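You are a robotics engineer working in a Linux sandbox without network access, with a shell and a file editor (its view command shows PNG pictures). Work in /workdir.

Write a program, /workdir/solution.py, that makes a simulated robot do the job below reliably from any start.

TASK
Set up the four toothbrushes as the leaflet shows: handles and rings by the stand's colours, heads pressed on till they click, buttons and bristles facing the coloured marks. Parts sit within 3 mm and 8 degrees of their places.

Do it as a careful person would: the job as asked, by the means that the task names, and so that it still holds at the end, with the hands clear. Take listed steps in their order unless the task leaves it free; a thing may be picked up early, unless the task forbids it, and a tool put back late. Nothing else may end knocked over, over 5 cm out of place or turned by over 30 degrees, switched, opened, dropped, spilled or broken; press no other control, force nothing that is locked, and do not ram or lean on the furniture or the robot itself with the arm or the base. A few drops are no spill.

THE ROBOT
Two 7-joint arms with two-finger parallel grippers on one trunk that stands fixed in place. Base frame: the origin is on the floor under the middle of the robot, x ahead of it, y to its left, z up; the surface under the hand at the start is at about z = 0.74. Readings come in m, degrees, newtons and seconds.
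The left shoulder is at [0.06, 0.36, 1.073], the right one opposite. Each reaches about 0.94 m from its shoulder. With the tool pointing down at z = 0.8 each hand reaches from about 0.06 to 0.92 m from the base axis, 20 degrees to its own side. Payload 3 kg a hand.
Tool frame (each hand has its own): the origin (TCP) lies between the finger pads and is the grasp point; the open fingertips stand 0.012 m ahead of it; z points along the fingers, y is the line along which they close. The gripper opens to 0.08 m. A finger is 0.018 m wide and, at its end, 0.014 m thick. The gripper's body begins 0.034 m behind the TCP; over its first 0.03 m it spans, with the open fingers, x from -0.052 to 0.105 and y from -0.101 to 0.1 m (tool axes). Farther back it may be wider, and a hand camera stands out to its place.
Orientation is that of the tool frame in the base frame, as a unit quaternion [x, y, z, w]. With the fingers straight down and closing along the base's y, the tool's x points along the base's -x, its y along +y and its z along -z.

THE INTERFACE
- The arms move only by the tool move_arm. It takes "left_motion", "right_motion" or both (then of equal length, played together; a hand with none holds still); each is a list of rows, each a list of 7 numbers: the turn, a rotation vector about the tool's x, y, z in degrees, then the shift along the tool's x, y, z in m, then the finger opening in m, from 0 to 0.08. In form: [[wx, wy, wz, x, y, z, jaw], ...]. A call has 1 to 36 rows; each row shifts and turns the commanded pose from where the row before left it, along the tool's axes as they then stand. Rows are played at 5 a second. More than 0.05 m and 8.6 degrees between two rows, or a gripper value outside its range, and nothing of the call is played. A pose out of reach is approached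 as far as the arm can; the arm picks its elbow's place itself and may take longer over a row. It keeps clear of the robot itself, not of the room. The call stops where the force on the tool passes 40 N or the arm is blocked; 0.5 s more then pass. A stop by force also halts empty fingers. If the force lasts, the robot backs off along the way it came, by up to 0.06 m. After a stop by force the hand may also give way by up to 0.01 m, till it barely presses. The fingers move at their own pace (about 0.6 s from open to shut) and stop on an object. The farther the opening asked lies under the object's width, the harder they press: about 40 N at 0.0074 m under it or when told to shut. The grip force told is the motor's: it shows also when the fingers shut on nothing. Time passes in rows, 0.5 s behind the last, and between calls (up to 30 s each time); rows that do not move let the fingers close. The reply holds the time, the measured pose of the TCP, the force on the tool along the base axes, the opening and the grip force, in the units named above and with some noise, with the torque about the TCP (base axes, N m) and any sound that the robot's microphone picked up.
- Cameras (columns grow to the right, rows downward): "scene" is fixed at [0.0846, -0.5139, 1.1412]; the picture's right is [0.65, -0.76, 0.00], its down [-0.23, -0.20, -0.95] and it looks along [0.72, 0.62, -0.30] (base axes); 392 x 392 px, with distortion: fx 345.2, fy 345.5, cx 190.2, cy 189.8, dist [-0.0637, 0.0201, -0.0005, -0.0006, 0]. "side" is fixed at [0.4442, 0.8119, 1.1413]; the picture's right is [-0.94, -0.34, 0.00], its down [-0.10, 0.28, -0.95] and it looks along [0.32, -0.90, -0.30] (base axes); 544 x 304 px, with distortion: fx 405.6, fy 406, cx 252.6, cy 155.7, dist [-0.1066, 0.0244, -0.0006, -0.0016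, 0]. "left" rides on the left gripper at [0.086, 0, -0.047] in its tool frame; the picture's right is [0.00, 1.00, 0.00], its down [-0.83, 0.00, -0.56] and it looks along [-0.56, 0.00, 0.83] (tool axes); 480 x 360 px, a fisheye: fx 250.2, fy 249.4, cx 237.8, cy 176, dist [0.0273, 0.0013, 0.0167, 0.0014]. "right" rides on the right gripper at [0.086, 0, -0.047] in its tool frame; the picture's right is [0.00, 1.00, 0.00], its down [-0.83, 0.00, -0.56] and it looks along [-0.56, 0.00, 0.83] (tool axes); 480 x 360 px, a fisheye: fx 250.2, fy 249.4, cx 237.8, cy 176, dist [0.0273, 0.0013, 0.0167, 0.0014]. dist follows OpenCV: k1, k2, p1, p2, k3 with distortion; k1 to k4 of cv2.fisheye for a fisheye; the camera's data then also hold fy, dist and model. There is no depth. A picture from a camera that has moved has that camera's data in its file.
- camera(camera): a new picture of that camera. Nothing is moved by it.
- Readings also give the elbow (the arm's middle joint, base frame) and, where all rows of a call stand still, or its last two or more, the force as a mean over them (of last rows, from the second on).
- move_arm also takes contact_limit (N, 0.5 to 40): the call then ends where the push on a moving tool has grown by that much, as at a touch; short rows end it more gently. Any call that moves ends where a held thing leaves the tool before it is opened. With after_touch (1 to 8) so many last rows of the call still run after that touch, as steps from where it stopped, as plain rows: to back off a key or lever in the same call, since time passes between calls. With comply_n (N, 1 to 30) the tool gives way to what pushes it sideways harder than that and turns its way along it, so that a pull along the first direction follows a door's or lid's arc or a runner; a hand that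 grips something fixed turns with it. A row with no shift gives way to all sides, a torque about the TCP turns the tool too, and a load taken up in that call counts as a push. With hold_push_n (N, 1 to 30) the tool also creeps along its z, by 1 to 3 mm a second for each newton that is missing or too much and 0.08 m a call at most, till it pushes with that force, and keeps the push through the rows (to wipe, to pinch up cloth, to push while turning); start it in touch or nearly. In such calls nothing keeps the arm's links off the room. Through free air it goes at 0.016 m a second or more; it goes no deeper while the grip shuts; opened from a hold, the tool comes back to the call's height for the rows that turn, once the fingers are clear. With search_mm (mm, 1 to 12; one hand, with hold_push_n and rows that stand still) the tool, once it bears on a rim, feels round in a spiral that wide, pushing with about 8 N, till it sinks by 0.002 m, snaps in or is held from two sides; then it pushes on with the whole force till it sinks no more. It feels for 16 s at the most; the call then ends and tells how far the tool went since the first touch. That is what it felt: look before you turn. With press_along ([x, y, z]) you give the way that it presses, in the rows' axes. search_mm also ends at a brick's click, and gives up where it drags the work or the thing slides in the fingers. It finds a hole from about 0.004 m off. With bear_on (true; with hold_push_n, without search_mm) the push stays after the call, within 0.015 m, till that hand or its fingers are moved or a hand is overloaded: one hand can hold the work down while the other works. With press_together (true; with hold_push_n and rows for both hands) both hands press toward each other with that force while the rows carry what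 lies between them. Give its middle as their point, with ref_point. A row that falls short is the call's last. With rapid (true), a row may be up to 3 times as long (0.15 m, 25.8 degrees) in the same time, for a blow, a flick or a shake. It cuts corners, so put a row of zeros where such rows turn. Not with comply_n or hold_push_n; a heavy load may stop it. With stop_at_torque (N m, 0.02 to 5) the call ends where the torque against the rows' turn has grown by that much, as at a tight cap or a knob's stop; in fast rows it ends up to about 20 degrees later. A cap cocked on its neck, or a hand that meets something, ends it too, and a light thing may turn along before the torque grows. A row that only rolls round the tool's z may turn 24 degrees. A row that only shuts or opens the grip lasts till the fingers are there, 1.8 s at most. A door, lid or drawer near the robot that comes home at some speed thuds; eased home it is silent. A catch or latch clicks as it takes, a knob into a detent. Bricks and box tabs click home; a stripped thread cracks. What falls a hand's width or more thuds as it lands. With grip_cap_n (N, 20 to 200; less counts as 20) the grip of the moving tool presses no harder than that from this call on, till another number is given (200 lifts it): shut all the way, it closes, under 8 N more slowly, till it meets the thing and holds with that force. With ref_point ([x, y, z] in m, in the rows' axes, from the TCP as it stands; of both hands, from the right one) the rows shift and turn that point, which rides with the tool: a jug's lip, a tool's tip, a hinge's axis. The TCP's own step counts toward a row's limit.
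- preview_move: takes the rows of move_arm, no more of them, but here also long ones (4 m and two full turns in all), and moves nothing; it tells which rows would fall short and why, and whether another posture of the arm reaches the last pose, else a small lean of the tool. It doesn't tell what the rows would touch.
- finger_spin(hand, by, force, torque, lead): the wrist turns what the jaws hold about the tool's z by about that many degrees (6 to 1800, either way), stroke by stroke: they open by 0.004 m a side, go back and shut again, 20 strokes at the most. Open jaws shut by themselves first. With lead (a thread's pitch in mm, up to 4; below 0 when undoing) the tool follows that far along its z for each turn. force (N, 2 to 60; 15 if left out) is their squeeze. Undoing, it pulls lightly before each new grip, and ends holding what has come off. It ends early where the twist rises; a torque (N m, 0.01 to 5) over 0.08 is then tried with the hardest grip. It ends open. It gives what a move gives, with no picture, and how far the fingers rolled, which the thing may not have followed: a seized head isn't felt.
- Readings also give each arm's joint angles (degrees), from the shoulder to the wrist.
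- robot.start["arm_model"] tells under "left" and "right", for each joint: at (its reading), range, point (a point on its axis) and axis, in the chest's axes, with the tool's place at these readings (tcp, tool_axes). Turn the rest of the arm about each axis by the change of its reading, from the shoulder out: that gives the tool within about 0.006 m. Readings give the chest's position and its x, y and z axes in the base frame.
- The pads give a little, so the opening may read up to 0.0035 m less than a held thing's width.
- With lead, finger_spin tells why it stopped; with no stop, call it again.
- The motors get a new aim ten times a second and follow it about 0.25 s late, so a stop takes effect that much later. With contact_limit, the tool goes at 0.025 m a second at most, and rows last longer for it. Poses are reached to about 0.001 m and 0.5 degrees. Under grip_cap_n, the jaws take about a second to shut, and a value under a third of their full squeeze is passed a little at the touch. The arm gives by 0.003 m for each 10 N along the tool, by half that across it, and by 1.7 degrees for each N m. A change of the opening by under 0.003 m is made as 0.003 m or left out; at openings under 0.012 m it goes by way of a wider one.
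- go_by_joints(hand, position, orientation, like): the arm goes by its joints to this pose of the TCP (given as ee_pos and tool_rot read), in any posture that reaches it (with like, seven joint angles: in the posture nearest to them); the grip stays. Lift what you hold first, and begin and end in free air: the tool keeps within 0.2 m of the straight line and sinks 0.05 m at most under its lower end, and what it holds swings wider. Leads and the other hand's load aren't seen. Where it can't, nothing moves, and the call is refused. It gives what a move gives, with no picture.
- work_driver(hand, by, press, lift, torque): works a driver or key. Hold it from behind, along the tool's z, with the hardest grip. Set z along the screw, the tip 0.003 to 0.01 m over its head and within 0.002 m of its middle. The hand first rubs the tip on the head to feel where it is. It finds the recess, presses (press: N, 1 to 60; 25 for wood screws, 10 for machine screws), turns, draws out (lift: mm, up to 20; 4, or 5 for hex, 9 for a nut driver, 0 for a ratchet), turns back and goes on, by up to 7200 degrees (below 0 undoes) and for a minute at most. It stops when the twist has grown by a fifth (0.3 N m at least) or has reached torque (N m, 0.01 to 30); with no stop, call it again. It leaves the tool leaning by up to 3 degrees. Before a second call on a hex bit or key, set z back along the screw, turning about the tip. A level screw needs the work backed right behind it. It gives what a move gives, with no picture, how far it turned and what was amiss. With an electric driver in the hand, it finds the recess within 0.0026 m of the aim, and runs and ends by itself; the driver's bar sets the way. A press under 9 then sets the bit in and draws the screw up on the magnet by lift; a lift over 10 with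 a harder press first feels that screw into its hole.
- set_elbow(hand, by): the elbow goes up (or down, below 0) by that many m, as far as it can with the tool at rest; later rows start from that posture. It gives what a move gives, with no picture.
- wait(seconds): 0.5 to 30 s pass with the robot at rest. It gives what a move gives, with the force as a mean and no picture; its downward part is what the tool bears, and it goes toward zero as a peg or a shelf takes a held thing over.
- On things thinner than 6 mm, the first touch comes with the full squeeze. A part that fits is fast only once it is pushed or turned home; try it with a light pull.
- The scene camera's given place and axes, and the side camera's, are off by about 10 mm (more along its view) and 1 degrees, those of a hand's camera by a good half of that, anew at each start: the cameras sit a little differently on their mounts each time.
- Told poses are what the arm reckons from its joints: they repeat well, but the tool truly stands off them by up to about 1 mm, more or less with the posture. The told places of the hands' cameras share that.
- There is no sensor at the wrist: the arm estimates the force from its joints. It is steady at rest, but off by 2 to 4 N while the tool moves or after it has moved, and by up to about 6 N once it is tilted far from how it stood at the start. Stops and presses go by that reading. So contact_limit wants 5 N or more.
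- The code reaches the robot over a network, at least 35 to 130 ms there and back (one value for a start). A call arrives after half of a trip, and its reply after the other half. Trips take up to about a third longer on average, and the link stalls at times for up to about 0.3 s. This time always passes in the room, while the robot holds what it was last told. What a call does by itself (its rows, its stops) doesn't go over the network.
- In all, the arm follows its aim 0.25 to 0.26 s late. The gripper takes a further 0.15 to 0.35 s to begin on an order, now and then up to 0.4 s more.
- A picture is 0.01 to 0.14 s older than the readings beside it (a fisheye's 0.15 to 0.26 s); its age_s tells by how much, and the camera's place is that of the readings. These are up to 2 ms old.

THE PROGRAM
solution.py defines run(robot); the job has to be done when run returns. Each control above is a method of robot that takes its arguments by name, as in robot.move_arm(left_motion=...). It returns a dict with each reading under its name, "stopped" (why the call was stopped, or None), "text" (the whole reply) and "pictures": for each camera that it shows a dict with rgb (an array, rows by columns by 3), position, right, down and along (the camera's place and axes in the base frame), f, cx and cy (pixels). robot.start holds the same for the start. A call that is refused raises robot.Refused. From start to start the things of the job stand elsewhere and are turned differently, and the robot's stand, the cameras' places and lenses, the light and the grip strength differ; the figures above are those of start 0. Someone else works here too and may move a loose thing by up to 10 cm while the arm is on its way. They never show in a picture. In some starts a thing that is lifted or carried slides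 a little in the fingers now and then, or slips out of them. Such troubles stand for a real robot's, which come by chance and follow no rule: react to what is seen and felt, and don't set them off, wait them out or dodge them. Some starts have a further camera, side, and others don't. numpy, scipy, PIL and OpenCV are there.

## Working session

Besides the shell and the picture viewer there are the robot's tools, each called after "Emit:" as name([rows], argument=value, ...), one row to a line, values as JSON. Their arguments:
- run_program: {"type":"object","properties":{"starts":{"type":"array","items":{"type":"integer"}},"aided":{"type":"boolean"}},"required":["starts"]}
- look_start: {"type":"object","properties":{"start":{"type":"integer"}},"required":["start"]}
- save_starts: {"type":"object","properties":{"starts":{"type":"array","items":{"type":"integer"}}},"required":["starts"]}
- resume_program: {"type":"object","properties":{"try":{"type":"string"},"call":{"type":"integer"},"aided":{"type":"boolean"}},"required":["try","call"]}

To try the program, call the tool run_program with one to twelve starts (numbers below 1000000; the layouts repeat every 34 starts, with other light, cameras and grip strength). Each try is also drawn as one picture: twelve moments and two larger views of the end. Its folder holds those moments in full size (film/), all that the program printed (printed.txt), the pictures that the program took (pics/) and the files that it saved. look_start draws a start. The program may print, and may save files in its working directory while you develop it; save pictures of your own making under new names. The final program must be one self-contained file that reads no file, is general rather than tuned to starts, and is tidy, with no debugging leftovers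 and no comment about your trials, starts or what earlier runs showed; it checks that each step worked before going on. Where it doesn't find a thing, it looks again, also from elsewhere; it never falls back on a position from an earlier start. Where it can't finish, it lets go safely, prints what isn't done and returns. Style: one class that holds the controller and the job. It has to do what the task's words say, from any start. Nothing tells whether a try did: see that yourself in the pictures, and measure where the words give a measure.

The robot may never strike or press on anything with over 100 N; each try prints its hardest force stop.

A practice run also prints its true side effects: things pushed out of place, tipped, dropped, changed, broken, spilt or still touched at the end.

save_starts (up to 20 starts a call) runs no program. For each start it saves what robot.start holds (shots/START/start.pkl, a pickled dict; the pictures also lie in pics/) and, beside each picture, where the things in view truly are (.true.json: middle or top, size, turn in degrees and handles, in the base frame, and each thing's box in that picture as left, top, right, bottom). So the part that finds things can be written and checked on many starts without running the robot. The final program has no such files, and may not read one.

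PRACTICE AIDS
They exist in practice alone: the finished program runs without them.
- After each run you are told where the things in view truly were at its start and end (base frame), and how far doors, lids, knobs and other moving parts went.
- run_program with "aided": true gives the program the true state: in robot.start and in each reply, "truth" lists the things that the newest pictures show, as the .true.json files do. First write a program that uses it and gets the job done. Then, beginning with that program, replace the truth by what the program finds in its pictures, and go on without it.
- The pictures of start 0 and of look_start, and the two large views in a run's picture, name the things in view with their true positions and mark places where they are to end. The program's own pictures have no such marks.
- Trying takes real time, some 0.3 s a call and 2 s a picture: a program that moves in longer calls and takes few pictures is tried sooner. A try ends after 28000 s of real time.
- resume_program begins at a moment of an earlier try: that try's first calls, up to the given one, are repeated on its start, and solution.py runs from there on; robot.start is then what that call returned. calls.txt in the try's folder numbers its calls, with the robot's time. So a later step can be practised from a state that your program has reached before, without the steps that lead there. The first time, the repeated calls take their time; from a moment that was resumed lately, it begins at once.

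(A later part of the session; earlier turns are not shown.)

```bash
cd /workdir; cat src/e_job.py
```

```text
    # ------------------------------------------------------------------ handling

    def hover(self, hand, p, R, rise):
        """Goes above and behind a pose, from where the camera looks down at it; gives the rise."""
        behind = -(R @ CAMERA_PLACE) * [1, 1, 0] * (R[2, 0] > 0.1)
        for extra, back in sorted(product(np.arange(0, .2, .02), (1, .5, 0)),
                                  key=lambda option: option[0] + 0.08 * (1 - option[1])):
            above = p + (rise + extra) * UP
            q, reached = self.inverse(hand, np.linspace(above + back * behind, above, 5), R)
            if reached.all() and self.clearance(hand, q).min() > 0.009:
                self.travel(hand, above + back * behind, R)
                return rise + extra
        raise NoWay("there is no room above a place")

    def descend(self, hand, p, R, entry, beyond=0.0):
        """Lowers the tool to a pose, steering until it is `entry` above it; gives the height that remains."""
        for height in (entry + 0.008, entry + 0.003, entry + 0.0015, -beyond):
            if self.slide(hand, p + height * UP, R, step=0.005 if height > entry else 0.003, contact_limit=7):
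                break
        return self.pose(hand)[0][2] - p[2]

    def top_of(self, part):
        """The height of the highest point at a part's place."""
        parts = [part, *self.brush(part)] if self.is_seated(part) else [part]
        return max(part_balls(one.kind, one.foot, one.axes)[:, 2:].sum(1).max() for one in parts)

    def pick(self, move):
        """Takes a part and lifts it off its place, or only a little if it is just to be turned there."""
        part, hand, R = move.part, move.hand, move.R
        grasp = partial(self.grasp_point, part, move.height, move.offset, R)
        self.set_jaw(hand, move.opening)
        rise = self.hover(hand, grasp(), R, max(self.top_of(part) + 0.03 - grasp()[2], 0.05))
        for _ in range(2):
            view = self.look(hand)
            self.examine(part, view)
            if not part.setbacks:
                self.check_bystanders(view)
            self.glide(hand, grasp() + rise * UP, R)
        if self.descend(hand, grasp(), R, 0.003) > 0.003:
            raise Trouble(f"something is in the way to the {label(part)}")
        self.examine(part, self.look(hand))
        if np.linalg.norm((grasp() - self.pose(hand)[0])[:2]) > 0.0005:
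            self.slide(hand, np.r_[grasp()[:2], self.pose(hand)[0][2]], R, contact_limit=7)
        self.set_jaw(hand, 0.0)
        self.note("shut", part)
        if not 0.5 < self.now[hand + "_width"] / KINDS[part.kind].width < 2.2:
            self.set_jaw(hand, move.opening)
            raise Trouble(f"the fingers have missed the {label(part)}")
        p, R = self.pose(hand)
        self.held = self.hold_of(move, p, R)
        for rider in self.riders(part):
            rider.foot = None
        if part is self.stranded:
            self.stranded = None
        if not (move.goal and move.goal.in_place):
            self.glide(hand, p + (KINDS[part.kind].depth + 0.01) * UP, step=0.006)
        elif part.kind != "head":
            self.glide(hand, p + 0.003 * UP)
        self.examine_hold()

    def check_hold(self):
        held = self.held
        if self.now[held.hand + "_width"] < 0.003 or "left the tool" in self.now["text"]:
            held.part.near, held.part.foot, self.held = self.pose(held.hand)[0], None, None
            self.set_jaw(held.hand, held.opening)
            raise Trouble(f"the {label(held.part)} has slipped out of the fingers")

    def tool_for(self, goal):
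        """The tool's pose at which the held part is let go at a goal; a ring drops the last bit onto its seat."""
        part, R = self.held.part, goal.axes @ self.held.axes.T
        foot = self.seat(part) if goal.is_seat else goal.foot
        p = foot - R @ self.held.foot
        if goal.is_seat and part.kind == "ring":
            p[2] = max(p[2] + 0.0025, foot[2] + 0.001 + tip_drop(R))
        return p, R

    def align(self, goal):
        """Turns the held part to a goal where it is, and lowers it there."""
        hand, (p, R) = self.held.hand, self.tool_for(goal)
        self.slide(hand, np.r_[p[:2], self.pose(hand)[0][2]], R)
        self.check_hold()
        self.slide(hand, p - 0.001 * UP, R, step=0.002, contact_limit=7)

    def put(self, goal):
        """Brings the held part upright to a goal and lets it go there."""
        part, hand = self.held.part, self.held.hand
        if goal.in_place:
            self.align(goal)
        elif goal.is_seat:
            self.insert(goal)
        elif not self.lower(goal):
            raise Trouble(f"something is under the {label(part)}")
        self.check_hold()
        if goal.is_seat and part.kind == "head":
            self.press()
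        p, R = self.pose(hand)
        part.foot = self.seat(part) if goal.is_seat else np.r_[(p + R @ self.held.foot)[:2], goal.foot[2]]
        part.axes = goal.axes
        self.release(self.top_of(part) + 0.035)
        self.examine(part, self.look(hand))

    def lower(self, goal):
        """Lowers the held part onto a free spot; tells whether it got there."""
        hand = self.held.hand
        rise = self.hover(hand, *self.tool_for(goal), 0.03)
        for _ in range(2):
            p, R = self.tool_for(goal)
            self.glide(hand, p + rise * UP, R)
            with suppress(Unseen):
                self.examine_hold()
        return self.descend(hand, *self.tool_for(goal), 0.0, 0.003) < 0.007

    def insert(self, goal):
        """Lowers the held part into its well or onto its handle, looking anew whenever it meets the rim."""
        part, hand, shape = self.held.part, self.held.hand, KINDS[self.held.part.kind]
        for offset in TRIAL_OFFSETS:
            rise = self.hover(hand, *self.tool_for(goal), shape.depth + 0.02)
            self.examine_seat(part, self.examine_hold())
            p, R = self.tool_for(goal)
            self.glide(hand, p + rise * UP, R)
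            self.examine_hold()
            p, R = self.tool_for(goal)
            self.glide(hand, p + offset + rise * UP, R)
            left = self.descend(hand, p + offset, R, shape.mouth, 0.001)
            self.note("down", part, offset, left)
            self.check_hold()
            if part.kind == "head" and left > shape.inside:
                self.push(12)
                left = self.pose(hand)[0][2] - p[2]
                self.note("nudged", part, offset, left)
            if left < shape.inside:
                self.examine_hold()
                if np.linalg.norm((part.foot - self.seat(part))[:2]) < 0.005:
                    if part.kind == "head" and self.askew(part) > 3:
                        self.align(goal)
                    return
            self.slide(hand, p + rise * UP, R, step=0.01)
        raise Trouble(f"the {label(part)} does not go in")

    def push(self, force):
        hand = self.held.hand
        down = -UP @ self.pose(hand)[1]
        self.play(hand, [[0, 0, 0, 0, 0, 0, 0]] * 10, hold_push_n=force, press_along=down.tolist())

    def press(self):
        """Presses the held head down, harder each time, until it clicks; then follows through and eases off."""
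        part, hand = self.held.part, self.held.hand
        for force in (14, 20, 25, 30):
            self.push(force)
            self.note("press", part, force)
            if part.clicked:
                self.push(force)
                self.note("press", part, "through")
                break
        for _ in range(4):
            if not part.clicked and 20 < self.now[hand + "_force"][2] < 36:
                self.slide(hand, self.pose(hand)[0] - 0.001 * UP)
                self.note("press", part, "more")
        for _ in range(4):
            push = self.now[hand + "_force"][2]
            if push > 5:
                self.slide(hand, self.pose(hand)[0] + 0.0003 * (push - 2) * UP)
        self.note("eased", part)

    def release(self, height):
        held, self.held = self.held, None
        self.set_jaw(held.hand, held.opening)
        p = self.pose(held.hand)[0]
        self.glide(held.hand, np.r_[p[:2], max(height, p[2] + 0.02)], step=0.012)

    def set_down(self):
        """Frees the hand of its part: in its seat if it is there, else on a free spot, else on what lies below."""
        self.check_hold()
        held, part, hand = self.held, self.held.part, self.held.hand
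        p, R = self.pose(hand)
        part.foot, part.axes = p + R @ held.foot, R @ held.axes
        for goal in [] if self.is_seated(part) else self.ways_down(held):
            with suppress(NoWay):
                self.note("set down", part, goal)
                self.lower(goal)
                break
        else:
            self.slide(hand, np.r_[self.pose(hand)[0][:2], TABLE], step=0.005, contact_limit=7)
        self.check_hold()
        p, R = self.pose(hand)
        part.foot, part.axes = p + R @ held.foot, R @ held.axes
        self.note("let go", part)
        self.release(self.top_of(part) + 0.035)

    # ------------------------------------------------------------------ the job

    def askew(self, part):
        return abs(wrap(heading(part.axes[:, 0]) - heading(self.stand.axes[:, 0])))

    def is_done(self, part):
        if not self.is_seated(part):
            return False
        if part.kind == "head":
            return part.clicked and self.askew(part) < 6.5
        if any(other.kind == "head" for other in self.brush(part)):
            return True
        return self.askew(part) < 3.5 if part.kind == "handle" else part.foot[2] - self.seat(part)[2] < 0.0025

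    def wanted(self, *kinds):
        """The parts of these kinds that have not been given up."""
        return [part for part in self.parts if part.kind in kinds and part.setbacks < MOST_SETBACKS]

    def next_move(self):
        """The next move of the first step that is not finished, once the steps before it have been inspected."""
        hopeless = {part.colour for part in self.parts if part.setbacks >= MOST_SETBACKS}
        if self.stranded and self.stranded.foot is not None and self.stranded.colour not in hopeless:
            move = self.rescue(self.stranded) or self.clearing(self.stranded)
            if move:
                return move
        self.stranded = None
        for kind in KINDS:
            waiting = [part for part in self.wanted(kind) if part.colour not in hopeless and not self.is_done(part)]
            if not waiting and kind not in self.inspected:
                self.inspect()
                self.inspected.add(kind)
                return self.next_move()
            if waiting:
                self.inspected.discard(kind)
                move = next(filter(None, self.options([part for part in waiting if part.foot is not None])), None)
                if move:
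                    return move
                self.concern = waiting[0]
                self.concern.setbacks += 2
                raise Trouble(f"the {label(self.concern)} is not to be seen or not to be reached")
        return None

    def options(self, parts):
        """Moves that get on with these parts, in the order of preference; None stands for one that cannot be made."""
        loose = [part for part in parts if not self.is_seated(part)]
        yield from map(self.rescue, [part for part in loose if not is_upright(part)])
        yield self.plan(list(filter(is_upright, parts)))
        yield from map(self.rescue, filter(is_upright, loose))
        yield from map(self.clearing, loose)

    def work(self):
        """Makes move after move; after any trouble it frees the hand and looks everything over."""
        unsure, troubles = True, 0
        for _ in range(MOST_MOVES):
            try:
                if self.held:
                    self.set_down()
                self.concern = None
                if unsure:
                    self.survey()
                move = self.next_move()
                if move is None:
                    return
                self.note("move", move)
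                self.concern, unsure = move.part, move.goal is None or bool(self.riders(move.part))
                move.part.setbacks += move.goal is None
                self.pick(move)
                if move.goal:
                    self.put(move.goal)
            except self.mishaps as trouble:
                self.note("TROUBLE", trouble)
                print(f"Looking again: {trouble}.")
                unsure, troubles = True, troubles + 1
                if self.concern:
                    self.concern.setbacks += 1
                if troubles == MOST_TROUBLES:
                    return

    def run(self):
        self.work()
        with suppress(*self.mishaps):
            if self.held:
                self.set_down()
        for hand in HANDS:
            with suppress(*self.mishaps):
                self.park(hand)
        undone = [label(part) for part in self.parts if not self.is_done(part)]
        print("Not done: " + ", ".join(undone) + "." if undone else "All four toothbrushes are set up.")


def run(robot):
    ToothbrushJob(robot).run()
```

```bash
cd /workdir; cat src/c_plan.py
```

```text
    # ------------------------------------------------------------------ planning

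    def postures(self, hand, p, R):
        """The arm at each of these poses, and the strain on it, which is infinite where it cannot come down there."""
        q, reached = self.inverse(hand, p, R)
        above, reached_above = self.inverse(hand, p + 0.06 * UP, R)
        bend, wrist = np.degrees(np.minimum(q, above)[:, [3, 5]].T)
        bearing = heading(p - self.arms[hand].points[0])
        strain = ((np.maximum(0, 50 - bend) / 16) ** 2 + (np.maximum(0, 5 - wrist) / 20) ** 2
                  + (bearing / 50) ** 2 + q[:, 2] ** 2 / 2 + q[:, 4] ** 2)
        smooth = np.abs(above - q).max(1) < 0.6
        return self.forward(hand, q), np.where(reached & reached_above & smooth, strain, np.inf)

    def reach(self, kind, foot):
        """Postures and their costs for each hand, grasp and azimuth at an upright part's place."""
        key = (kind, *np.round(foot / 0.003))
        if key not in self.reaches:
            shape, tables = KINDS[kind], []
            tilt, height, extra = np.repeat(shape.grasps, len(AZIMUTHS), 0).T
            azimuth = np.tile(AZIMUTHS, len(shape.grasps))
            for hand in HANDS:
                at, strain = self.postures(hand, foot + height[:, None] * UP, tool_axes(azimuth, tilt))
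                cost = strain + ((azimuth - heading(foot - self.arms[hand].points[0])) / 60) ** 2 + extra
                tables.append(Record(at=at, cost=np.where(self.headroom(at, shape.opening) > 0.0005, cost, np.inf)))
            self.reaches[key] = tables
        return self.reaches[key]

    def grasp_gaps(self, kind, foot, balls):
        balls = balls[np.linalg.norm(balls[:, :2] - foot[:2], axis=1) < 0.4]
        return np.concatenate([self.gaps(table.at, KINDS[kind].opening, balls) for table in self.reach(kind, foot)])

    def grasp_costs(self, part, foot, gaps):
        """Costs by hand and grasp (rows) and by azimuth (columns)."""
        cost = np.concatenate([table.cost for table in self.reach(part.kind, foot)])
        return (cost + self.crowding(part, gaps)).reshape(-1, len(AZIMUTHS))

    def crowding(self, part, gaps):
        """The cost of narrow gaps. After setbacks it is shuffled, so that another grasp gets its turn."""
        shuffle = self.random.uniform(0, 0.4 * max(0, part.setbacks - 2), len(gaps))
        return np.where(gaps > 0.0015, 3 * np.maximum(0, 1 - gaps / 0.012) ** 2 + shuffle, np.inf)

    def spare_places(self, part):
        """Free spots in front of and beside the stand where a part can be set down, the handiest first."""
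        balls = self.obstacles([part])
        spots = [(self.stand.top + self.stand.axes @ [x, y, 0]) * [1, 1, 0] + TABLE * UP
                 for x in (0.04, 0.1, 0.15) for y in np.arange(-0.42, 0.43, 0.06)]
        spots = [spot for spot in spots if np.linalg.norm(balls[:, :2] - spot[:2], axis=1).min() > 0.055]
        if self.stranded and self.stranded.foot is not None:
            spots = [spot for spot in spots if np.linalg.norm(spot - self.stranded.foot) > 0.18]
        return sorted(spots, key=lambda spot: abs(spot[1]) + abs(spot[0] - 0.7))[:10]

    @staticmethod
    def route(costs, turn, round_part, turns_in_seat):
        """The cheapest chain of regrasps from the first place to the last that turns a part by `turn` steps.

        Gives its cost and its first link: the next place, the hand-and-grasp row and both azimuth columns.
        """
        last, columns = len(costs) - 1, np.arange(len(AZIMUTHS))
        swing = columns - columns[:, None]
        change = swing % TURNS
        pairs = {(a, b): costs[a][:, :, None] + costs[b][:, None] + REGRASP_COST + 0.01 * abs(swing)
                 for a in range(last + turns_in_seat) for b in range(last + 1)
                 if a == b or b == last or (a == 0 and a < last)}
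        rest = (np.arange(TURNS)[:, None] - np.arange(TURNS)) % TURNS
        links = {}
        for key, pair in pairs.items():
            links[key] = np.full(TURNS, np.inf)
            np.minimum.at(links[key], change.ravel(), pair.min(0).ravel())
        to_go = np.full((last + 1, TURNS), np.inf)
        to_go[last, slice(None) if round_part else 0] = 0
        for _ in range(3):
            for (a, b), link in links.items():
                to_go[a] = np.minimum(to_go[a], (link + to_go[b][rest]).min(1))
        totals = {b: pair + to_go[b][(turn - change) % TURNS] for (a, b), pair in pairs.items() if a == 0}
        best = min(totals, key=lambda b: totals[b].min())
        return totals[best].min(), best, *np.unravel_index(totals[best].argmin(), totals[best].shape)

    def plan(self, parts):
        """The first move of the cheapest order in which these upright parts can be brought to their seats."""
        if not parts:
            return None
        kind, facing = parts[0].kind, heading(self.stand.axes[:, 0])
        seats = [self.seat(part) for part in parts]
        now = [part_balls(kind, part.foot, part.axes) for part in parts]
        later = [part_balls(kind, seat, self.stand.axes) for seat in seats]
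        places, gaps = [], []
        for part, seat in zip(parts, seats):
            spots = [part.foot] if self.is_seated(part) else [part.foot, *self.spare_places(part)[:3], seat]
            fixed = self.obstacles([*parts, *self.brush(part)])
            places.append(spots)
            gaps.append([[self.grasp_gaps(kind, spot, balls) for balls in [*now, *later, fixed]] for spot in spots])

        @lru_cache(None)
        def best(done):
            options = []
            for i in set(range(len(parts))) - done:
                present = [j + len(parts) * (j in done) for j in range(len(parts)) if j != i] + [-1]
                costs = [self.grasp_costs(parts[i], spot, np.min([gap[j] for j in present], 0))
                         for spot, gap in zip(places[i], gaps[i])]
                turn = wrap(facing - heading(parts[i].axes[:, 0]))
                cost, *link = self.route(costs, round(turn / AZIMUTH_STEP), kind == "ring",
                                         kind == "handle" or len(costs) == 1)
                total = min(cost, 100 - 10 * len(done)) + best(done | {i})[0]
                options.append((total + 1e3 * (np.isinf(cost) and not done), cost, i, turn, link))
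            return min(options, default=(0,))

        total, cost, i, turn, (place, row, first, second) = best(frozenset())
        if np.isinf(cost):
            return None
        grasps = KINDS[kind].grasps
        tilt, height, _ = grasps[row % len(grasps)]
        spare = wrap(turn - AZIMUTHS[second] + AZIMUTHS[first])
        spare = spare if abs(spare) <= AZIMUTH_STEP / 2 and kind != "ring" else 0
        turn = AZIMUTHS[second] - AZIMUTHS[first] + spare
        goal = Record(foot=places[i][place], axes=yawed(heading(parts[i].axes[:, 0]) + turn),
                      is_seat=place == len(places[i]) - 1, in_place=place == 0)
        return Record(part=parts[i], hand=HANDS[row // len(grasps)], height=height, offset=np.zeros(3),
                      R=tool_axes(AZIMUTHS[first] - spare / 2, tilt), opening=KINDS[kind].opening, goal=goal)

    def grasp_point(self, part, height, offset, R):
        """Where the TCP goes to take a part, with the fingertips kept off the ground."""
        p = part.foot + np.multiply.outer(height, part.axes[:, 2]) + offset
        p[..., 2] = np.maximum(p[..., 2], self.ground(p) + tip_drop(R) + 0.001)
        return p

    @staticmethod
    def hold_of(move, p, R):
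        """How a part comes to sit between fingers that shut on it at this pose."""
        part = move.part
        middle, axes = (part.foot + move.height * part.axes[:, 2] - p) @ R * [1, 0, 1], R.T @ part.axes
        turn = unit(np.cross(axes[:, 2], axes[:, 2] * [1, 0, 1])) * np.arcsin(abs(axes[1, 2]))
        axes = Rotation.from_rotvec(turn).as_matrix() @ axes
        if part.kind == "ring" and axes[2, 2] > 0.1 * axes[0, 2]:
            axes = axes * [1, -1, -1]
        return Record(hand=move.hand, part=part, foot=middle - move.height * axes[:, 2], axes=axes,
                      opening=move.opening)

    def odd_grasps(self, part, balls, movable=()):
        """Moves that take a fallen or hemmed-in part in any way that there is room for, the cheapest first.

        Each lists the movable parts that are in its way.
        """
        shape, upright, along = KINDS[part.kind], is_upright(part), part.axes[:, 2]
        skews, shifts = ((0,), (0, -.005, .005)) if part.kind == "ring" else ((0, -25, 25, -50, 50), (0,))
        turns = np.arange(0, 360, 15) if upright else np.add.outer((0, 180), skews).ravel()
        height, turn, tilt, shift = np.transpose(list(product(shape.holds, turns, ODD_TILTS, shifts)))
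        R = tool_axes(heading(along) + turn, tilt)
        offset = shift[:, None] * np.cross(UP, R[:, :, 1])
        p, middle = self.grasp_point(part, height, offset, R), part.foot + height[:, None] * along
        skew = np.arcsin(np.abs(R[:, :, 1] @ along))
        radius = np.interp(height - 0.009, *np.transpose(shape.profile))
        opening = np.minimum(2 * radius / np.cos(skew) + 0.022 * np.tan(skew) + 0.012, 0.08)
        squared = unit(along - R[:, :, 1] * (R[:, :, 1] @ along)[:, None])
        swung = middle + (np.linspace(0, shape.length, 4)[:, None] - height)[..., None] * squared
        swing_gap = (np.linalg.norm(swung[:, :, None] - balls[:, :3], axis=3) - balls[:, 3]).min((0, 2))
        sound = ((p[:, 2] - tip_drop(R) < middle[:, 2]) & (p[:, 2] + R[:, 2] @ CAMERA_PLACE > part.foot[2])
                 & ((skew < 0.2) | (swing_gap > shape.width * 0.6)))
        balls = np.r_[with_shadows(balls, part.foot), part_balls(part.kind, part.foot, part.axes)]
        balls = balls[np.linalg.norm(balls[:, :2] - part.foot[:2], axis=1) < 0.45]
        others = [with_shadows(part_balls(other.kind, other.foot, other.axes), part.foot) for other in movable]
        moves = []
        for hand in HANDS:
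            at, cost = self.postures(hand, p, R)
            hits = np.array([self.gaps(at, opening, other) < 0.005 for other in others], bool).reshape(-1, len(p))
            cost += self.crowding(part, self.gaps(at, opening, balls)) + 3 * skew + 100 * np.abs(shift)
            cost += 8 * hits.sum(0) + 10 * np.abs(height - (0.75 if upright else 0.4) * shape.length)
            free = sound & np.isfinite(cost) & (self.headroom(at, opening) > 0.0005)
            moves += [Record(part=part, hand=hand, height=height[i], offset=offset[i], p=p[i], R=R[i], goal=None,
                             opening=opening[i], cost=cost[i], hindrances=list(compress(movable, hits[:, i])))
                      for i in np.flatnonzero(free)]
        return sorted(moves, key=lambda move: move.cost)

    def resting_places(self, held, balls, lying):
        """Goals on free spots where a part that is held like this can be stood or laid, the cheapest first.

        A ring that is let go at a slant falls flat by itself.
        """
        part, shape, spots = held.part, KINDS[held.part.kind], self.spare_places(held.part)
        slant = np.degrees(np.arctan2(held.axes[0, 2], -held.axes[2, 2]))
        tilt = slant - np.copysign(90, slant) if lying else np.clip(slant, -30, 45) if part.kind == "ring" else slant
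        if not spots or abs(tilt) > 80 or (not lying and abs(slant - tilt) > 52):
            return []
        R = tool_axes(np.tile(np.arange(0, 360, 15), len(spots)), tilt)
        axes, (heights, radii) = R @ held.axes, np.transpose(shape.profile)
        foot = np.repeat(spots, 24, 0) - axes[:, :, 2] * [1, 1, 0] * shape.length * 0.55
        foot[:, 2] -= (heights * axes[0, 2, 2] - radii * np.hypot(*axes[0, :2, 2])).min()
        lack = max(0, TABLE + 0.001 + tip_drop(R[0]) - (foot - R @ held.foot)[0, 2])
        if lack > 0.001 and not lying and part.kind != "ring":
            return []
        foot[:, 2] += lack
        at, cost = self.postures(held.hand, foot - R @ held.foot, R)
        free = np.flatnonzero(np.isfinite(cost) & (self.headroom(at, held.opening) > 0.0005))
        at = Record(**{name: values[free] for name, values in vars(at).items()})
        gaps = self.gaps(at, held.opening, balls, part_balls(part.kind, held.foot, held.axes))
        cost = cost[free] + 3 * np.maximum(0, 1 - gaps / 0.05) ** 2 + 4 * np.abs(foot[free, 1])
        if part.kind == "head" and not lying:
            cost += np.abs(wrap(heading(axes[free, :, 0]) - heading(self.stand.axes[:, 0]))) / 60
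            cost += 2 * (held.axes[:, 2] @ unit(CAMERA_PLACE) > 0.95)
        return [Record(foot=foot[free[i]], axes=axes[free[i]], is_seat=False, in_place=False, cost=cost[i])
                for i in np.argsort(cost) if gaps[i] > 0.012]

    def righting(self, moves, balls, known):
        """Of these moves, the best one after which the part can be stood up; `known` keeps what was worked out."""
        best, lowest = None, np.inf
        for move in moves:
            if move.cost > lowest - 1:
                break
            held = self.hold_of(move, move.p, move.R)
            key = move.hand, move.height, *np.round(held.axes[::2, 2] * 20)
            if key not in known:
                known[key] = min((goal.cost for goal in self.resting_places(held, balls, False)), default=np.inf)
            if move.cost + known[key] < lowest:
                best, lowest = move, move.cost + known[key]
        return best

    def rescue(self, part):
        """A move that takes a fallen or hemmed-in part away, if possible so that it can be stood up."""
        balls = self.obstacles([part, *self.riders(part)])
        moves = self.odd_grasps(part, balls)
        return self.righting(moves, balls, {}) or next(iter(moves), None)

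    def clearing(self, part):
        """A move that takes away one of the fewest things that keep the hands from a part."""
        movable = [other for other in self.parts if other is not part and other.foot is not None
                   and (other.kind == "handle" or not self.is_seated(other))
                   and all(rider.kind == "ring" for rider in self.riders(other))]
        balls = self.obstacles([part, *movable, *chain(*map(self.riders, movable))])
        for move in self.odd_grasps(part, balls, movable)[:6]:
            aside = next(filter(None, map(self.rescue, move.hindrances)), None)
            if aside:
                self.stranded = part
                return aside
        return None

    def ways_down(self, held):
        """Goals for a held part: standing if that can be done, else lying so that it can be stood up next."""
        balls, known = self.obstacles([held.part]), {}
        yield from self.resting_places(held, balls, False)[:4]
        goals = self.resting_places(held, balls, True)
        for goal in goals[:60]:
            laid = Record(**{**vars(held.part), "foot": goal.foot, "axes": goal.axes})
            move = self.righting(self.odd_grasps(laid, balls), balls, known)
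            if move and move.cost < 5:
                yield goal
        yield from goals[:2]

    def brush(self, part):
        """The parts that are already seated where this one belongs."""
        return [other for other in self.parts if other.colour == part.colour and self.is_seated(other)]

    def riders(self, part):
        """The parts that go along with this one when it is lifted."""
        return [other for other in self.brush(part) if part.kind == "handle" and other is not part]

    def handle(self, colour):
        return next(part for part in self.parts if part.kind == "handle" and part.colour == colour)

    def seat(self, part):
        """Where the middle of a part's foot belongs."""
        if part.kind == "handle":
            y = STAND_PLACES[self.stand.colours.index(part.colour)]
            return self.stand.top + self.stand.axes @ [WELL_X, y, -WELL_DEPTH]
        handle = self.handle(part.colour)
        return handle.foot + handle.axes[:, 2] * KINDS[part.kind].seat

    def is_seated(self, part):
        if part.foot is None or self.handle(part.colour).foot is None:
            return False
        offset = part.foot - self.seat(part)
        return is_upright(part) and np.linalg.norm(offset[:2]) < 0.004 and abs(offset[2]) < 0.014
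```

```bash
cd /workdir; cat src/b_motion.py; sed -n 113,200p src/a_see.py
```

```text
class ToothbrushJob:
    def __init__(self, robot):
        self.robot = robot
        self.mishaps = (Trouble, robot.Refused, ValueError)
        self.now = robot.start
        self.arms = {hand: self.arm_model(hand) for hand in HANDS}
        self.jaw = {hand: 0.08 for hand in HANDS}
        self.mount = {hand: np.zeros(6) for hand in HANDS}
        self.parked = set()
        self.calibrated = set()
        self.inspected = set()
        self.held = None
        self.stand = None
        self.board = None
        self.leaflet = None
        self.parts = [Record(kind=kind, colour=colour, foot=None, axes=np.eye(3), near=None, clicked=False, setbacks=0)
                      for kind in KINDS for colour in COLOURS]
        self.concern = None
        self.stranded = None
        self.reaches = {}
        self.random = np.random.default_rng(0)

    # ------------------------------------------------------------------ kinematics

    def arm_model(self, hand):
        start = self.robot.start
        model = start["arm_model"][hand]
        chest, axes = np.array(start["chest position"]), np.array(start["chest axes"])
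        joint_axes = unit(np.array(model["axis"]) @ axes)
        return Record(at=np.radians(model["at"]), limits=np.radians(model["range"]), axes=joint_axes,
                      points=np.array(model["point"]) @ axes + chest,
                      skews=np.cross(np.eye(3), joint_axes[:, None]),
                      tcp=np.array(model["tcp"]) @ axes + chest,
                      tool=Rotation.from_matrix((np.array(model["tool_axes"]) @ axes).T).as_matrix(),
                      side=1 if hand == "left" else -1)

    def forward(self, hand, q):
        """The tool's pose and the joints' points and axes for each row of joint angles."""
        arm = self.arms[hand]
        turn, shift = np.tile(np.eye(3), (len(q), 1, 1)), np.zeros((len(q), 3))
        points, axes = np.zeros((2, len(q), 7, 3))
        for i, skew in enumerate(arm.skews):
            points[:, i], axes[:, i] = turn @ arm.points[i] + shift, turn @ arm.axes[i]
            angle = (q[:, i] - arm.at[i])[:, None, None]
            turn = turn @ (np.eye(3) + np.sin(angle) * skew + (1 - np.cos(angle)) * (skew @ skew))
            shift = points[:, i] - turn @ arm.points[i]
        return Record(p=turn @ arm.tcp + shift, R=turn @ arm.tool, points=points, axes=axes)

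    def inverse(self, hand, p, R, near=None):
        """Joint angles for each pose, with the elbow up or near a given posture, and which ones reach."""
        arm = self.arms[hand]
        p = np.atleast_2d(p)
        R = np.broadcast_to(R, (len(p), 3, 3))
        low, high = arm.limits[:, 0] + 0.1, arm.limits[:, 1] - 0.1
        low[3] = np.radians(29)
        if near is None:
            bearing = heading(p - arm.points[0])
            rest = np.tile([0.0, 30, 0, 90, 0, 30, 0], (len(p), 1))
            rest[:, 0] = -arm.side * bearing
            rest[:, 6] = (arm.side * (heading(R[:, :, 1]) - 90 - bearing) + 290) % 360 - 290
            rest = np.radians(rest)
        else:
            rest = np.tile(near, (len(p), 1))
        q = np.clip(rest, low, high)
        pull = np.array([.1, .1, .5, .1, 1, .1, .1])
        for stiffness in np.geomspace(3e-3, 2e-6, 24):
            at = self.forward(hand, q)
            twist = Rotation.from_matrix(R @ at.R.transpose(0, 2, 1)).as_rotvec()
            error = np.c_[p - at.p, 0.3 * twist]
            jacobian = np.concatenate([np.cross(at.axes, at.p[:, None] - at.points), 0.3 * at.axes], 2)
            slope = (jacobian @ error[..., None])[..., 0] + stiffness * pull * (rest - q)
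            stuck = ((q <= low) & (slope < 0)) | ((q >= high) & (slope > 0))
            damping = (2 * stiffness * pull + 1e-4 + 1e3 * stuck)[:, None] * np.eye(7)
            step = np.linalg.solve(jacobian @ jacobian.transpose(0, 2, 1) + damping, slope[..., None])[..., 0]
            q = np.clip(q + step / np.maximum(1, np.abs(step).max(1, keepdims=True) / 0.35), low, high)
        return q, np.linalg.norm(error, axis=1) < 4e-4

    def pose(self, hand):
        return np.array(self.now[hand + "_ee_pos"]), Rotation.from_quat(self.now[hand + "_tool_rot"]).as_matrix()

    def joints(self, hand):
        return np.radians(self.now[hand + "_joint angles"])

    # ------------------------------------------------------------------ clearance

    def pegs(self):
        """The points on the board's pegs at which a ring can rest."""
        return self.board.top + PEGS @ self.board.axes.T if self.board else np.zeros((0, 3))

    def ground(self, spots):
        return TABLE + STAND_SIZE[2] * covers(self.stand, spots) + BOARD_SIZE[2] * covers(self.board, spots)

    def obstacles(self, leave_out=(), only_parts=False):
        """Balls that fill all that is known to stand on the table."""
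        balls = [part_balls(part.kind, part.foot, part.axes) for part in self.parts
                 if part.foot is not None and not any(part is other for other in leave_out)]
        if not only_parts:
            balls += [slab_balls(slab, radius) for slab, radius in
                      ((self.stand, .012), (self.board, .012), (self.leaflet, .022)) if slab]
            balls += [[[*peg + rise * UP, 0.0055]] for peg in self.pegs() for rise in (-0.004, 0.004)]
        return np.concatenate(balls + [np.zeros((0, 4))])

    @staticmethod
    def gaps(at, opening, balls, load=None):
        """For each posture, the smallest gap between the balls and the arm with its load."""
        if not len(balls):
            return np.ones(len(at.p))
        local = (balls[:, :3] - at.p[:, None]) @ at.R
        gap = np.ones(local.shape[:2])
        for ball in [] if load is None else load:
            gap = np.minimum(gap, np.linalg.norm(local - ball[:3], axis=2) - ball[3])
        for boxes, spread in ((BODY_BOXES, 0), (FINGER_BOXES, np.reshape(opening, (-1, 1)) / 2)):
            local[..., 1] = np.abs(local[..., 1]) - spread
            for box in boxes:
                gap = np.minimum(gap, np.linalg.norm(local - np.clip(local, box[:, 0], box[:, 1]), axis=2))
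        wrist, across, along = at.points[:, 5], at.axes[:, 5], at.R[:, :, 2]
        for a, b, radius in ((at.p - .17 * along, at.p - .25 * along, .05), (at.points[:, 3], wrist, .065),
                             (wrist - .07 * across, wrist + .07 * across, .06)):
            link, offset = (b - a)[:, None], balls[:, :3] - a[:, None]
            way = np.clip((offset * link).sum(2) / (link * link).sum(2), 0, 1)
            gap = np.minimum(gap, np.linalg.norm(offset - way[..., None] * link, axis=2) - radius)
        return (gap - balls[:, 3]).min(1)

    def headroom(self, at, opening, load=None):
        """For each posture, how high the arm and its load stay over the ground."""
        finger = FINGER_CORNERS + np.reshape(opening, (-1, 1, 1)) * [0, 0.5, 0]
        corners = at.p[:, None] + np.concatenate([local @ at.R.transpose(0, 2, 1)
                                                  for local in (finger, finger * [1, -1, 1], BODY_CORNERS)], 1)
        room = (corners[..., 2] - self.ground(corners)).min(1)
        if load is not None:
            room = np.minimum(room, at.p[:, 2] + (at.R[:, 2] @ load[:, :3].T - load[:, 3]).min(1) - TABLE)
        return np.minimum(room, at.points[:, 5, 2] - .06 - .07 * np.abs(at.axes[:, 5, 2]) - TABLE)

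    def clearance(self, hand, q):
        """For each posture, the room around the arm and what it holds."""
        held = self.held if self.held and self.held.hand == hand else None
        load = part_balls(held.part.kind, held.foot, held.axes) if held else None
        at, opening = self.forward(hand, q), self.now[hand + "_width"]
        balls = self.obstacles([held.part] if held else [])
        return np.minimum(self.gaps(at, opening, balls, load), self.headroom(at, opening, load))

    # ------------------------------------------------------------------ motion

    def play(self, hand, rows, **options):
        for i in range(0, len(rows), 36):
            self.now = self.robot.move_arm(**{hand + "_motion": rows[i:i + 36]}, **options)
            if self.held and self.held.part.kind == "head" and "snap" in self.now["text"]:
                self.held.part.clicked = True
            if self.now["stopped"]:
                break
        return self.now["stopped"]

    def slide(self, hand, p, R=None, step=0.025, **options):
        """Moves the tool along a straight line; returns why it stopped early, if it did."""
        start, axes = self.pose(hand)
        twist = np.zeros(3) if R is None else Rotation.from_matrix(axes.T @ R).as_rotvec()
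        count = int(max(1, np.ceil(np.linalg.norm(p - start) / step), np.ceil(np.linalg.norm(twist) / 0.1)))
        rows = []
        for _ in range(count):
            rows.append([*np.degrees(twist / count).tolist(), *((p - start) @ axes / count).tolist(), self.jaw[hand]])
            axes = axes @ Rotation.from_rotvec(twist / count).as_matrix()
        return self.play(hand, rows, **options)

    def glide(self, hand, p, R=None, step=0.025):
        """Slides through free air."""
        self.slide(hand, p, R, step)
        self.check_arrival()

    def check_arrival(self):
        if self.held:
            self.check_hold()
        if self.now["stopped"]:
            raise Trouble("the arm was stopped on its way")

    def set_jaw(self, hand, opening):
        self.jaw[hand] = opening
        self.play(hand, [[0, 0, 0, 0, 0, 0, opening]])

    def stations(self, hand, p, R, near):
        """Poses above and behind a pose that the tool reaches from it along a free straight line."""
        inward = unit((self.arms[hand].points[0] - p) * [1, 1, 0])
        offsets = np.array([rise * UP + back * inward for rise in (0, .03, .06, .1, .14, .19, .25, .32)
                            for back in (0, .04, .1)])
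        q, reached = self.inverse(hand, p + offsets, R, near)
        needed = min(0.012, self.clearance(hand, q[:1])[0] - 0.001)
        return [Record(p=p + offset, R=R, q=end, cost=np.linalg.norm(offset))
                for offset, end, ok in zip(offsets, q, reached)
                if ok and self.clearance(hand, np.linspace(q[0], end, 7)).min() >= needed]

    def travel(self, hand, p, R):
        """Takes the tool to a pose by a way that passes clear of everything on the table."""
        self.park("right" if hand == "left" else "left")
        self.swing(hand, p, R)
        self.parked.discard(hand)

    def free_way(self, hand, starts, ends):
        """The nearest pair of stations between which the joints can turn; a long way needs more room halfway."""
        for a, b in sorted(product(starts, ends), key=lambda way: way[0].cost + way[1].cost):
            spare = min(0.025, 0.03 * np.abs(b.q - a.q).max()) * np.sin(np.linspace(0, np.pi, 24))
            if (self.clearance(hand, np.linspace(a.q, b.q, 24)) - spare).min() > 0.022:
                return a, b
        return None

    def first_stop(self, hand, start, end):
        """The farthest point of a way up to which it is nearly straight, so that the arm takes no way of its own."""
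        path = np.linspace(start.q, end.q, 13)
        at = self.forward(hand, path)
        for i in range(12, 0, -1):
            if np.linalg.norm(at.p[:i + 1] - np.linspace(at.p[0], at.p[i], i + 1), axis=1).max() < 0.035:
                break
        return end if i == 12 else Record(p=at.p[i], R=at.R[i], q=path[i])

    def swing(self, hand, p, R):
        goal, reached = self.inverse(hand, p, R)
        if not reached[0] or self.clearance(hand, goal)[0] < 0.008:
            raise NoWay("a pose is out of reach")
        ends, side = self.stations(hand, p, R, goal[0]), self.arms[hand].side
        for _ in range(16):
            starts = self.stations(hand, *self.pose(hand), self.joints(hand))
            way = self.free_way(hand, starts, ends)
            direct = way is not None
            if not direct:
                detours = [self.stations(hand, np.array([.56, side * y, 1.14]), tool_axes(side * azimuth, 25), None)[:1]
                           for y, azimuth in product((.1, .35), (-20, 20))]
                way = self.free_way(hand, starts, [via[0] for via in detours if self.free_way(hand, via, ends)])
            if way is None:
                break
            start, end = way
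            if start.cost > 0:
                self.glide(hand, start.p)
                continue
            to = self.first_stop(hand, start, end)
            try:
                self.now = self.robot.go_by_joints(hand=hand, position=to.p.tolist(), like=np.degrees(to.q).tolist(),
                                                   orientation=Rotation.from_matrix(to.R).as_quat().tolist())
            except self.robot.Refused:
                self.note("refused")
                ends = [other for other in ends if other.cost > end.cost + 0.03]
                continue
            self.check_arrival()
            if direct and to is end:
                if end.cost > 0:
                    self.glide(hand, p, R)
                return
        raise NoWay("there is no free way")

    def park(self, hand):
        if hand not in self.parked:
            side = self.arms[hand].side
            self.swing(hand, np.array([0.52, 0.5 * side, 1.12]), tool_axes(15 * side, 20))
            self.parked.add(hand)

def solids(kind, lift=0.0):
    """The bodies of revolution that make up a part, each with its origin and its axes."""
    bodies = [(KINDS[kind], lift * UP, np.eye(3))]
    return bodies + [(DISC, (lift + DISC_HEIGHT) * UP, np.roll(np.eye(3), -1, 1))] * (kind == "head")


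def showing(lines, kind, company, viewpoint):
    """Those points of a part that are hidden neither by itself nor by the rest of its toothbrush."""
    rays = lines[:, None, :3] + unit(viewpoint - lines[:, :3])[:, None] * np.geomspace(.0008, .18, 50)[:, None]
    hidden = np.zeros(len(lines), bool)
    for other in (kind, *company):
        for body, origin, axes in solids(other, KINDS[other].seat - KINDS[kind].seat):
            local = (rays - origin) @ axes
            radius = np.interp(local[..., 2], *np.transpose(body.profile), left=0, right=0)
            off = np.hypot(local[..., 0], local[..., 1])
            hidden |= ((off < radius - 0.0002) & (off > 1.03 * body.bore)).any(1)
    return lines[~hidden]


def part_edges(kind, company, viewpoint):
    """The edges of a part that show from a viewpoint, all in the part's own axes."""
    edges = []
    for body, origin, axes in solids(kind):
        lines = [flanks(body.profile, (viewpoint - origin) @ axes)] + [circle(r, h) for h, r in body.rims]
        edges.append((np.concatenate(lines).reshape(-1, 2, 3) @ axes.T).reshape(-1, 6) + [*origin, 0, 0, 0])
    if kind == "handle" and viewpoint[0] > 0.3 * np.hypot(*viewpoint[:2]) + BUTTON_X:
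        edges.append(circle(BUTTON_RADIUS, BUTTON_X, 20)[:, [2, 0, 1, 5, 3, 4]] + [0, 0, BUTTON_HEIGHT, 0, 0, 0])
    return showing(np.concatenate(edges), kind, company, viewpoint)


def part_skin(kind, company, viewpoint):
    """Points on the coloured skin of a part that show from a viewpoint."""
    points = [origin + circle(r, h, 16)[:, :3] @ axes.T for body, origin, axes in solids(kind) for h, r in body.painted]
    return showing(np.concatenate(points), kind, company, viewpoint)


def part_core(kind, skin):
    """Points a little under a part's painted or white skin."""
    return np.array([origin + axes @ point for body, origin, axes in solids(kind) for h, r in getattr(body, skin)
                     for point in circle(0.7 * r, h, 4)[:, :3]]).reshape(-1, 3)


def slab_edges(size, viewpoint, corner):
    """The sides of a box's top that stand out against the table."""
    edges = []
    for axis, side in ((0, -1), (0, 1), (1, -1), (1, 1)):
        a = np.zeros(3)
        a[axis], a[1 - axis] = side * size[axis] / 2, corner - size[1 - axis] / 2
        if side * viewpoint[axis] > size[axis] / 2:
            a[2] = -size[2]
        edges.append(segment(a, a * np.where(np.arange(3) == 1 - axis, -1, 1), int(size[1 - axis] / 0.006)))
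    return np.concatenate(edges)


def stand_edges(viewpoint):
    edges = slab_edges(STAND_SIZE, viewpoint, 0.016)
    edges = [edges[edges[:, 2] == 0]]
    x, y = np.array(MARK_SIZE) / 2
    for place in STAND_PLACES:
        middle = np.array([MARK_X, place, 0])
        for side in (-1, 1):
            edges.append(segment(middle + [side * x, 0.002 - y, 0], middle + [side * x, y - 0.002, 0], 9))
            edges.append(segment(middle + [0.002 - x, side * y, 0], middle + [x - 0.002, side * y, 0], 5))
    return np.concatenate(edges)


def leaflet_edges(_):
    """The leaflet's foot and sides, with the origin in the middle of its foot."""
    end = np.array([0, LEAFLET_SIZE[1] / 2, 0])
    slope = LEAFLET_SIZE[0] * np.array([np.sin(np.radians(LEAFLET_LEAN)), 0, np.cos(np.radians(LEAFLET_LEAN))])
    return np.concatenate([segment(-end, end, 40), segment(end, end + slope, 25), segment(-end, slope - end, 25)])


def pad_edges(opening, _):
    """The borders of the two black finger pads, in the tool's axes."""
    lines = [((.0093, .0025, .0092), (.0093, .0083, .0092)), ((.0093, .0095, .007), (.0093, .0095, -.0035)),
             ((.006, .0089, -.0054), (-.008, .0089, -.0054)), ((-.0097, .0025, -.0054), (-.0097, .0083, -.0054))]
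    return np.concatenate([segment(*(np.array(line) + [0, opening / 2, 0]) * [1, side, 1], 7)
                           for line in lines for side in (-1, 1)])


def in_tool_axes(view):
    return Record(**{**vars(view), "p": np.zeros(3), "R": np.eye(3)})


def fit_mount(mount, sightings, top, axes):
    """Finds how a camera sits on its mount, from the finger pads and from where the stand appears in each view."""
    marks = np.array([[x, y, 0] for x in (-.03, .03) for y in (-.1, 0, .1)])
```

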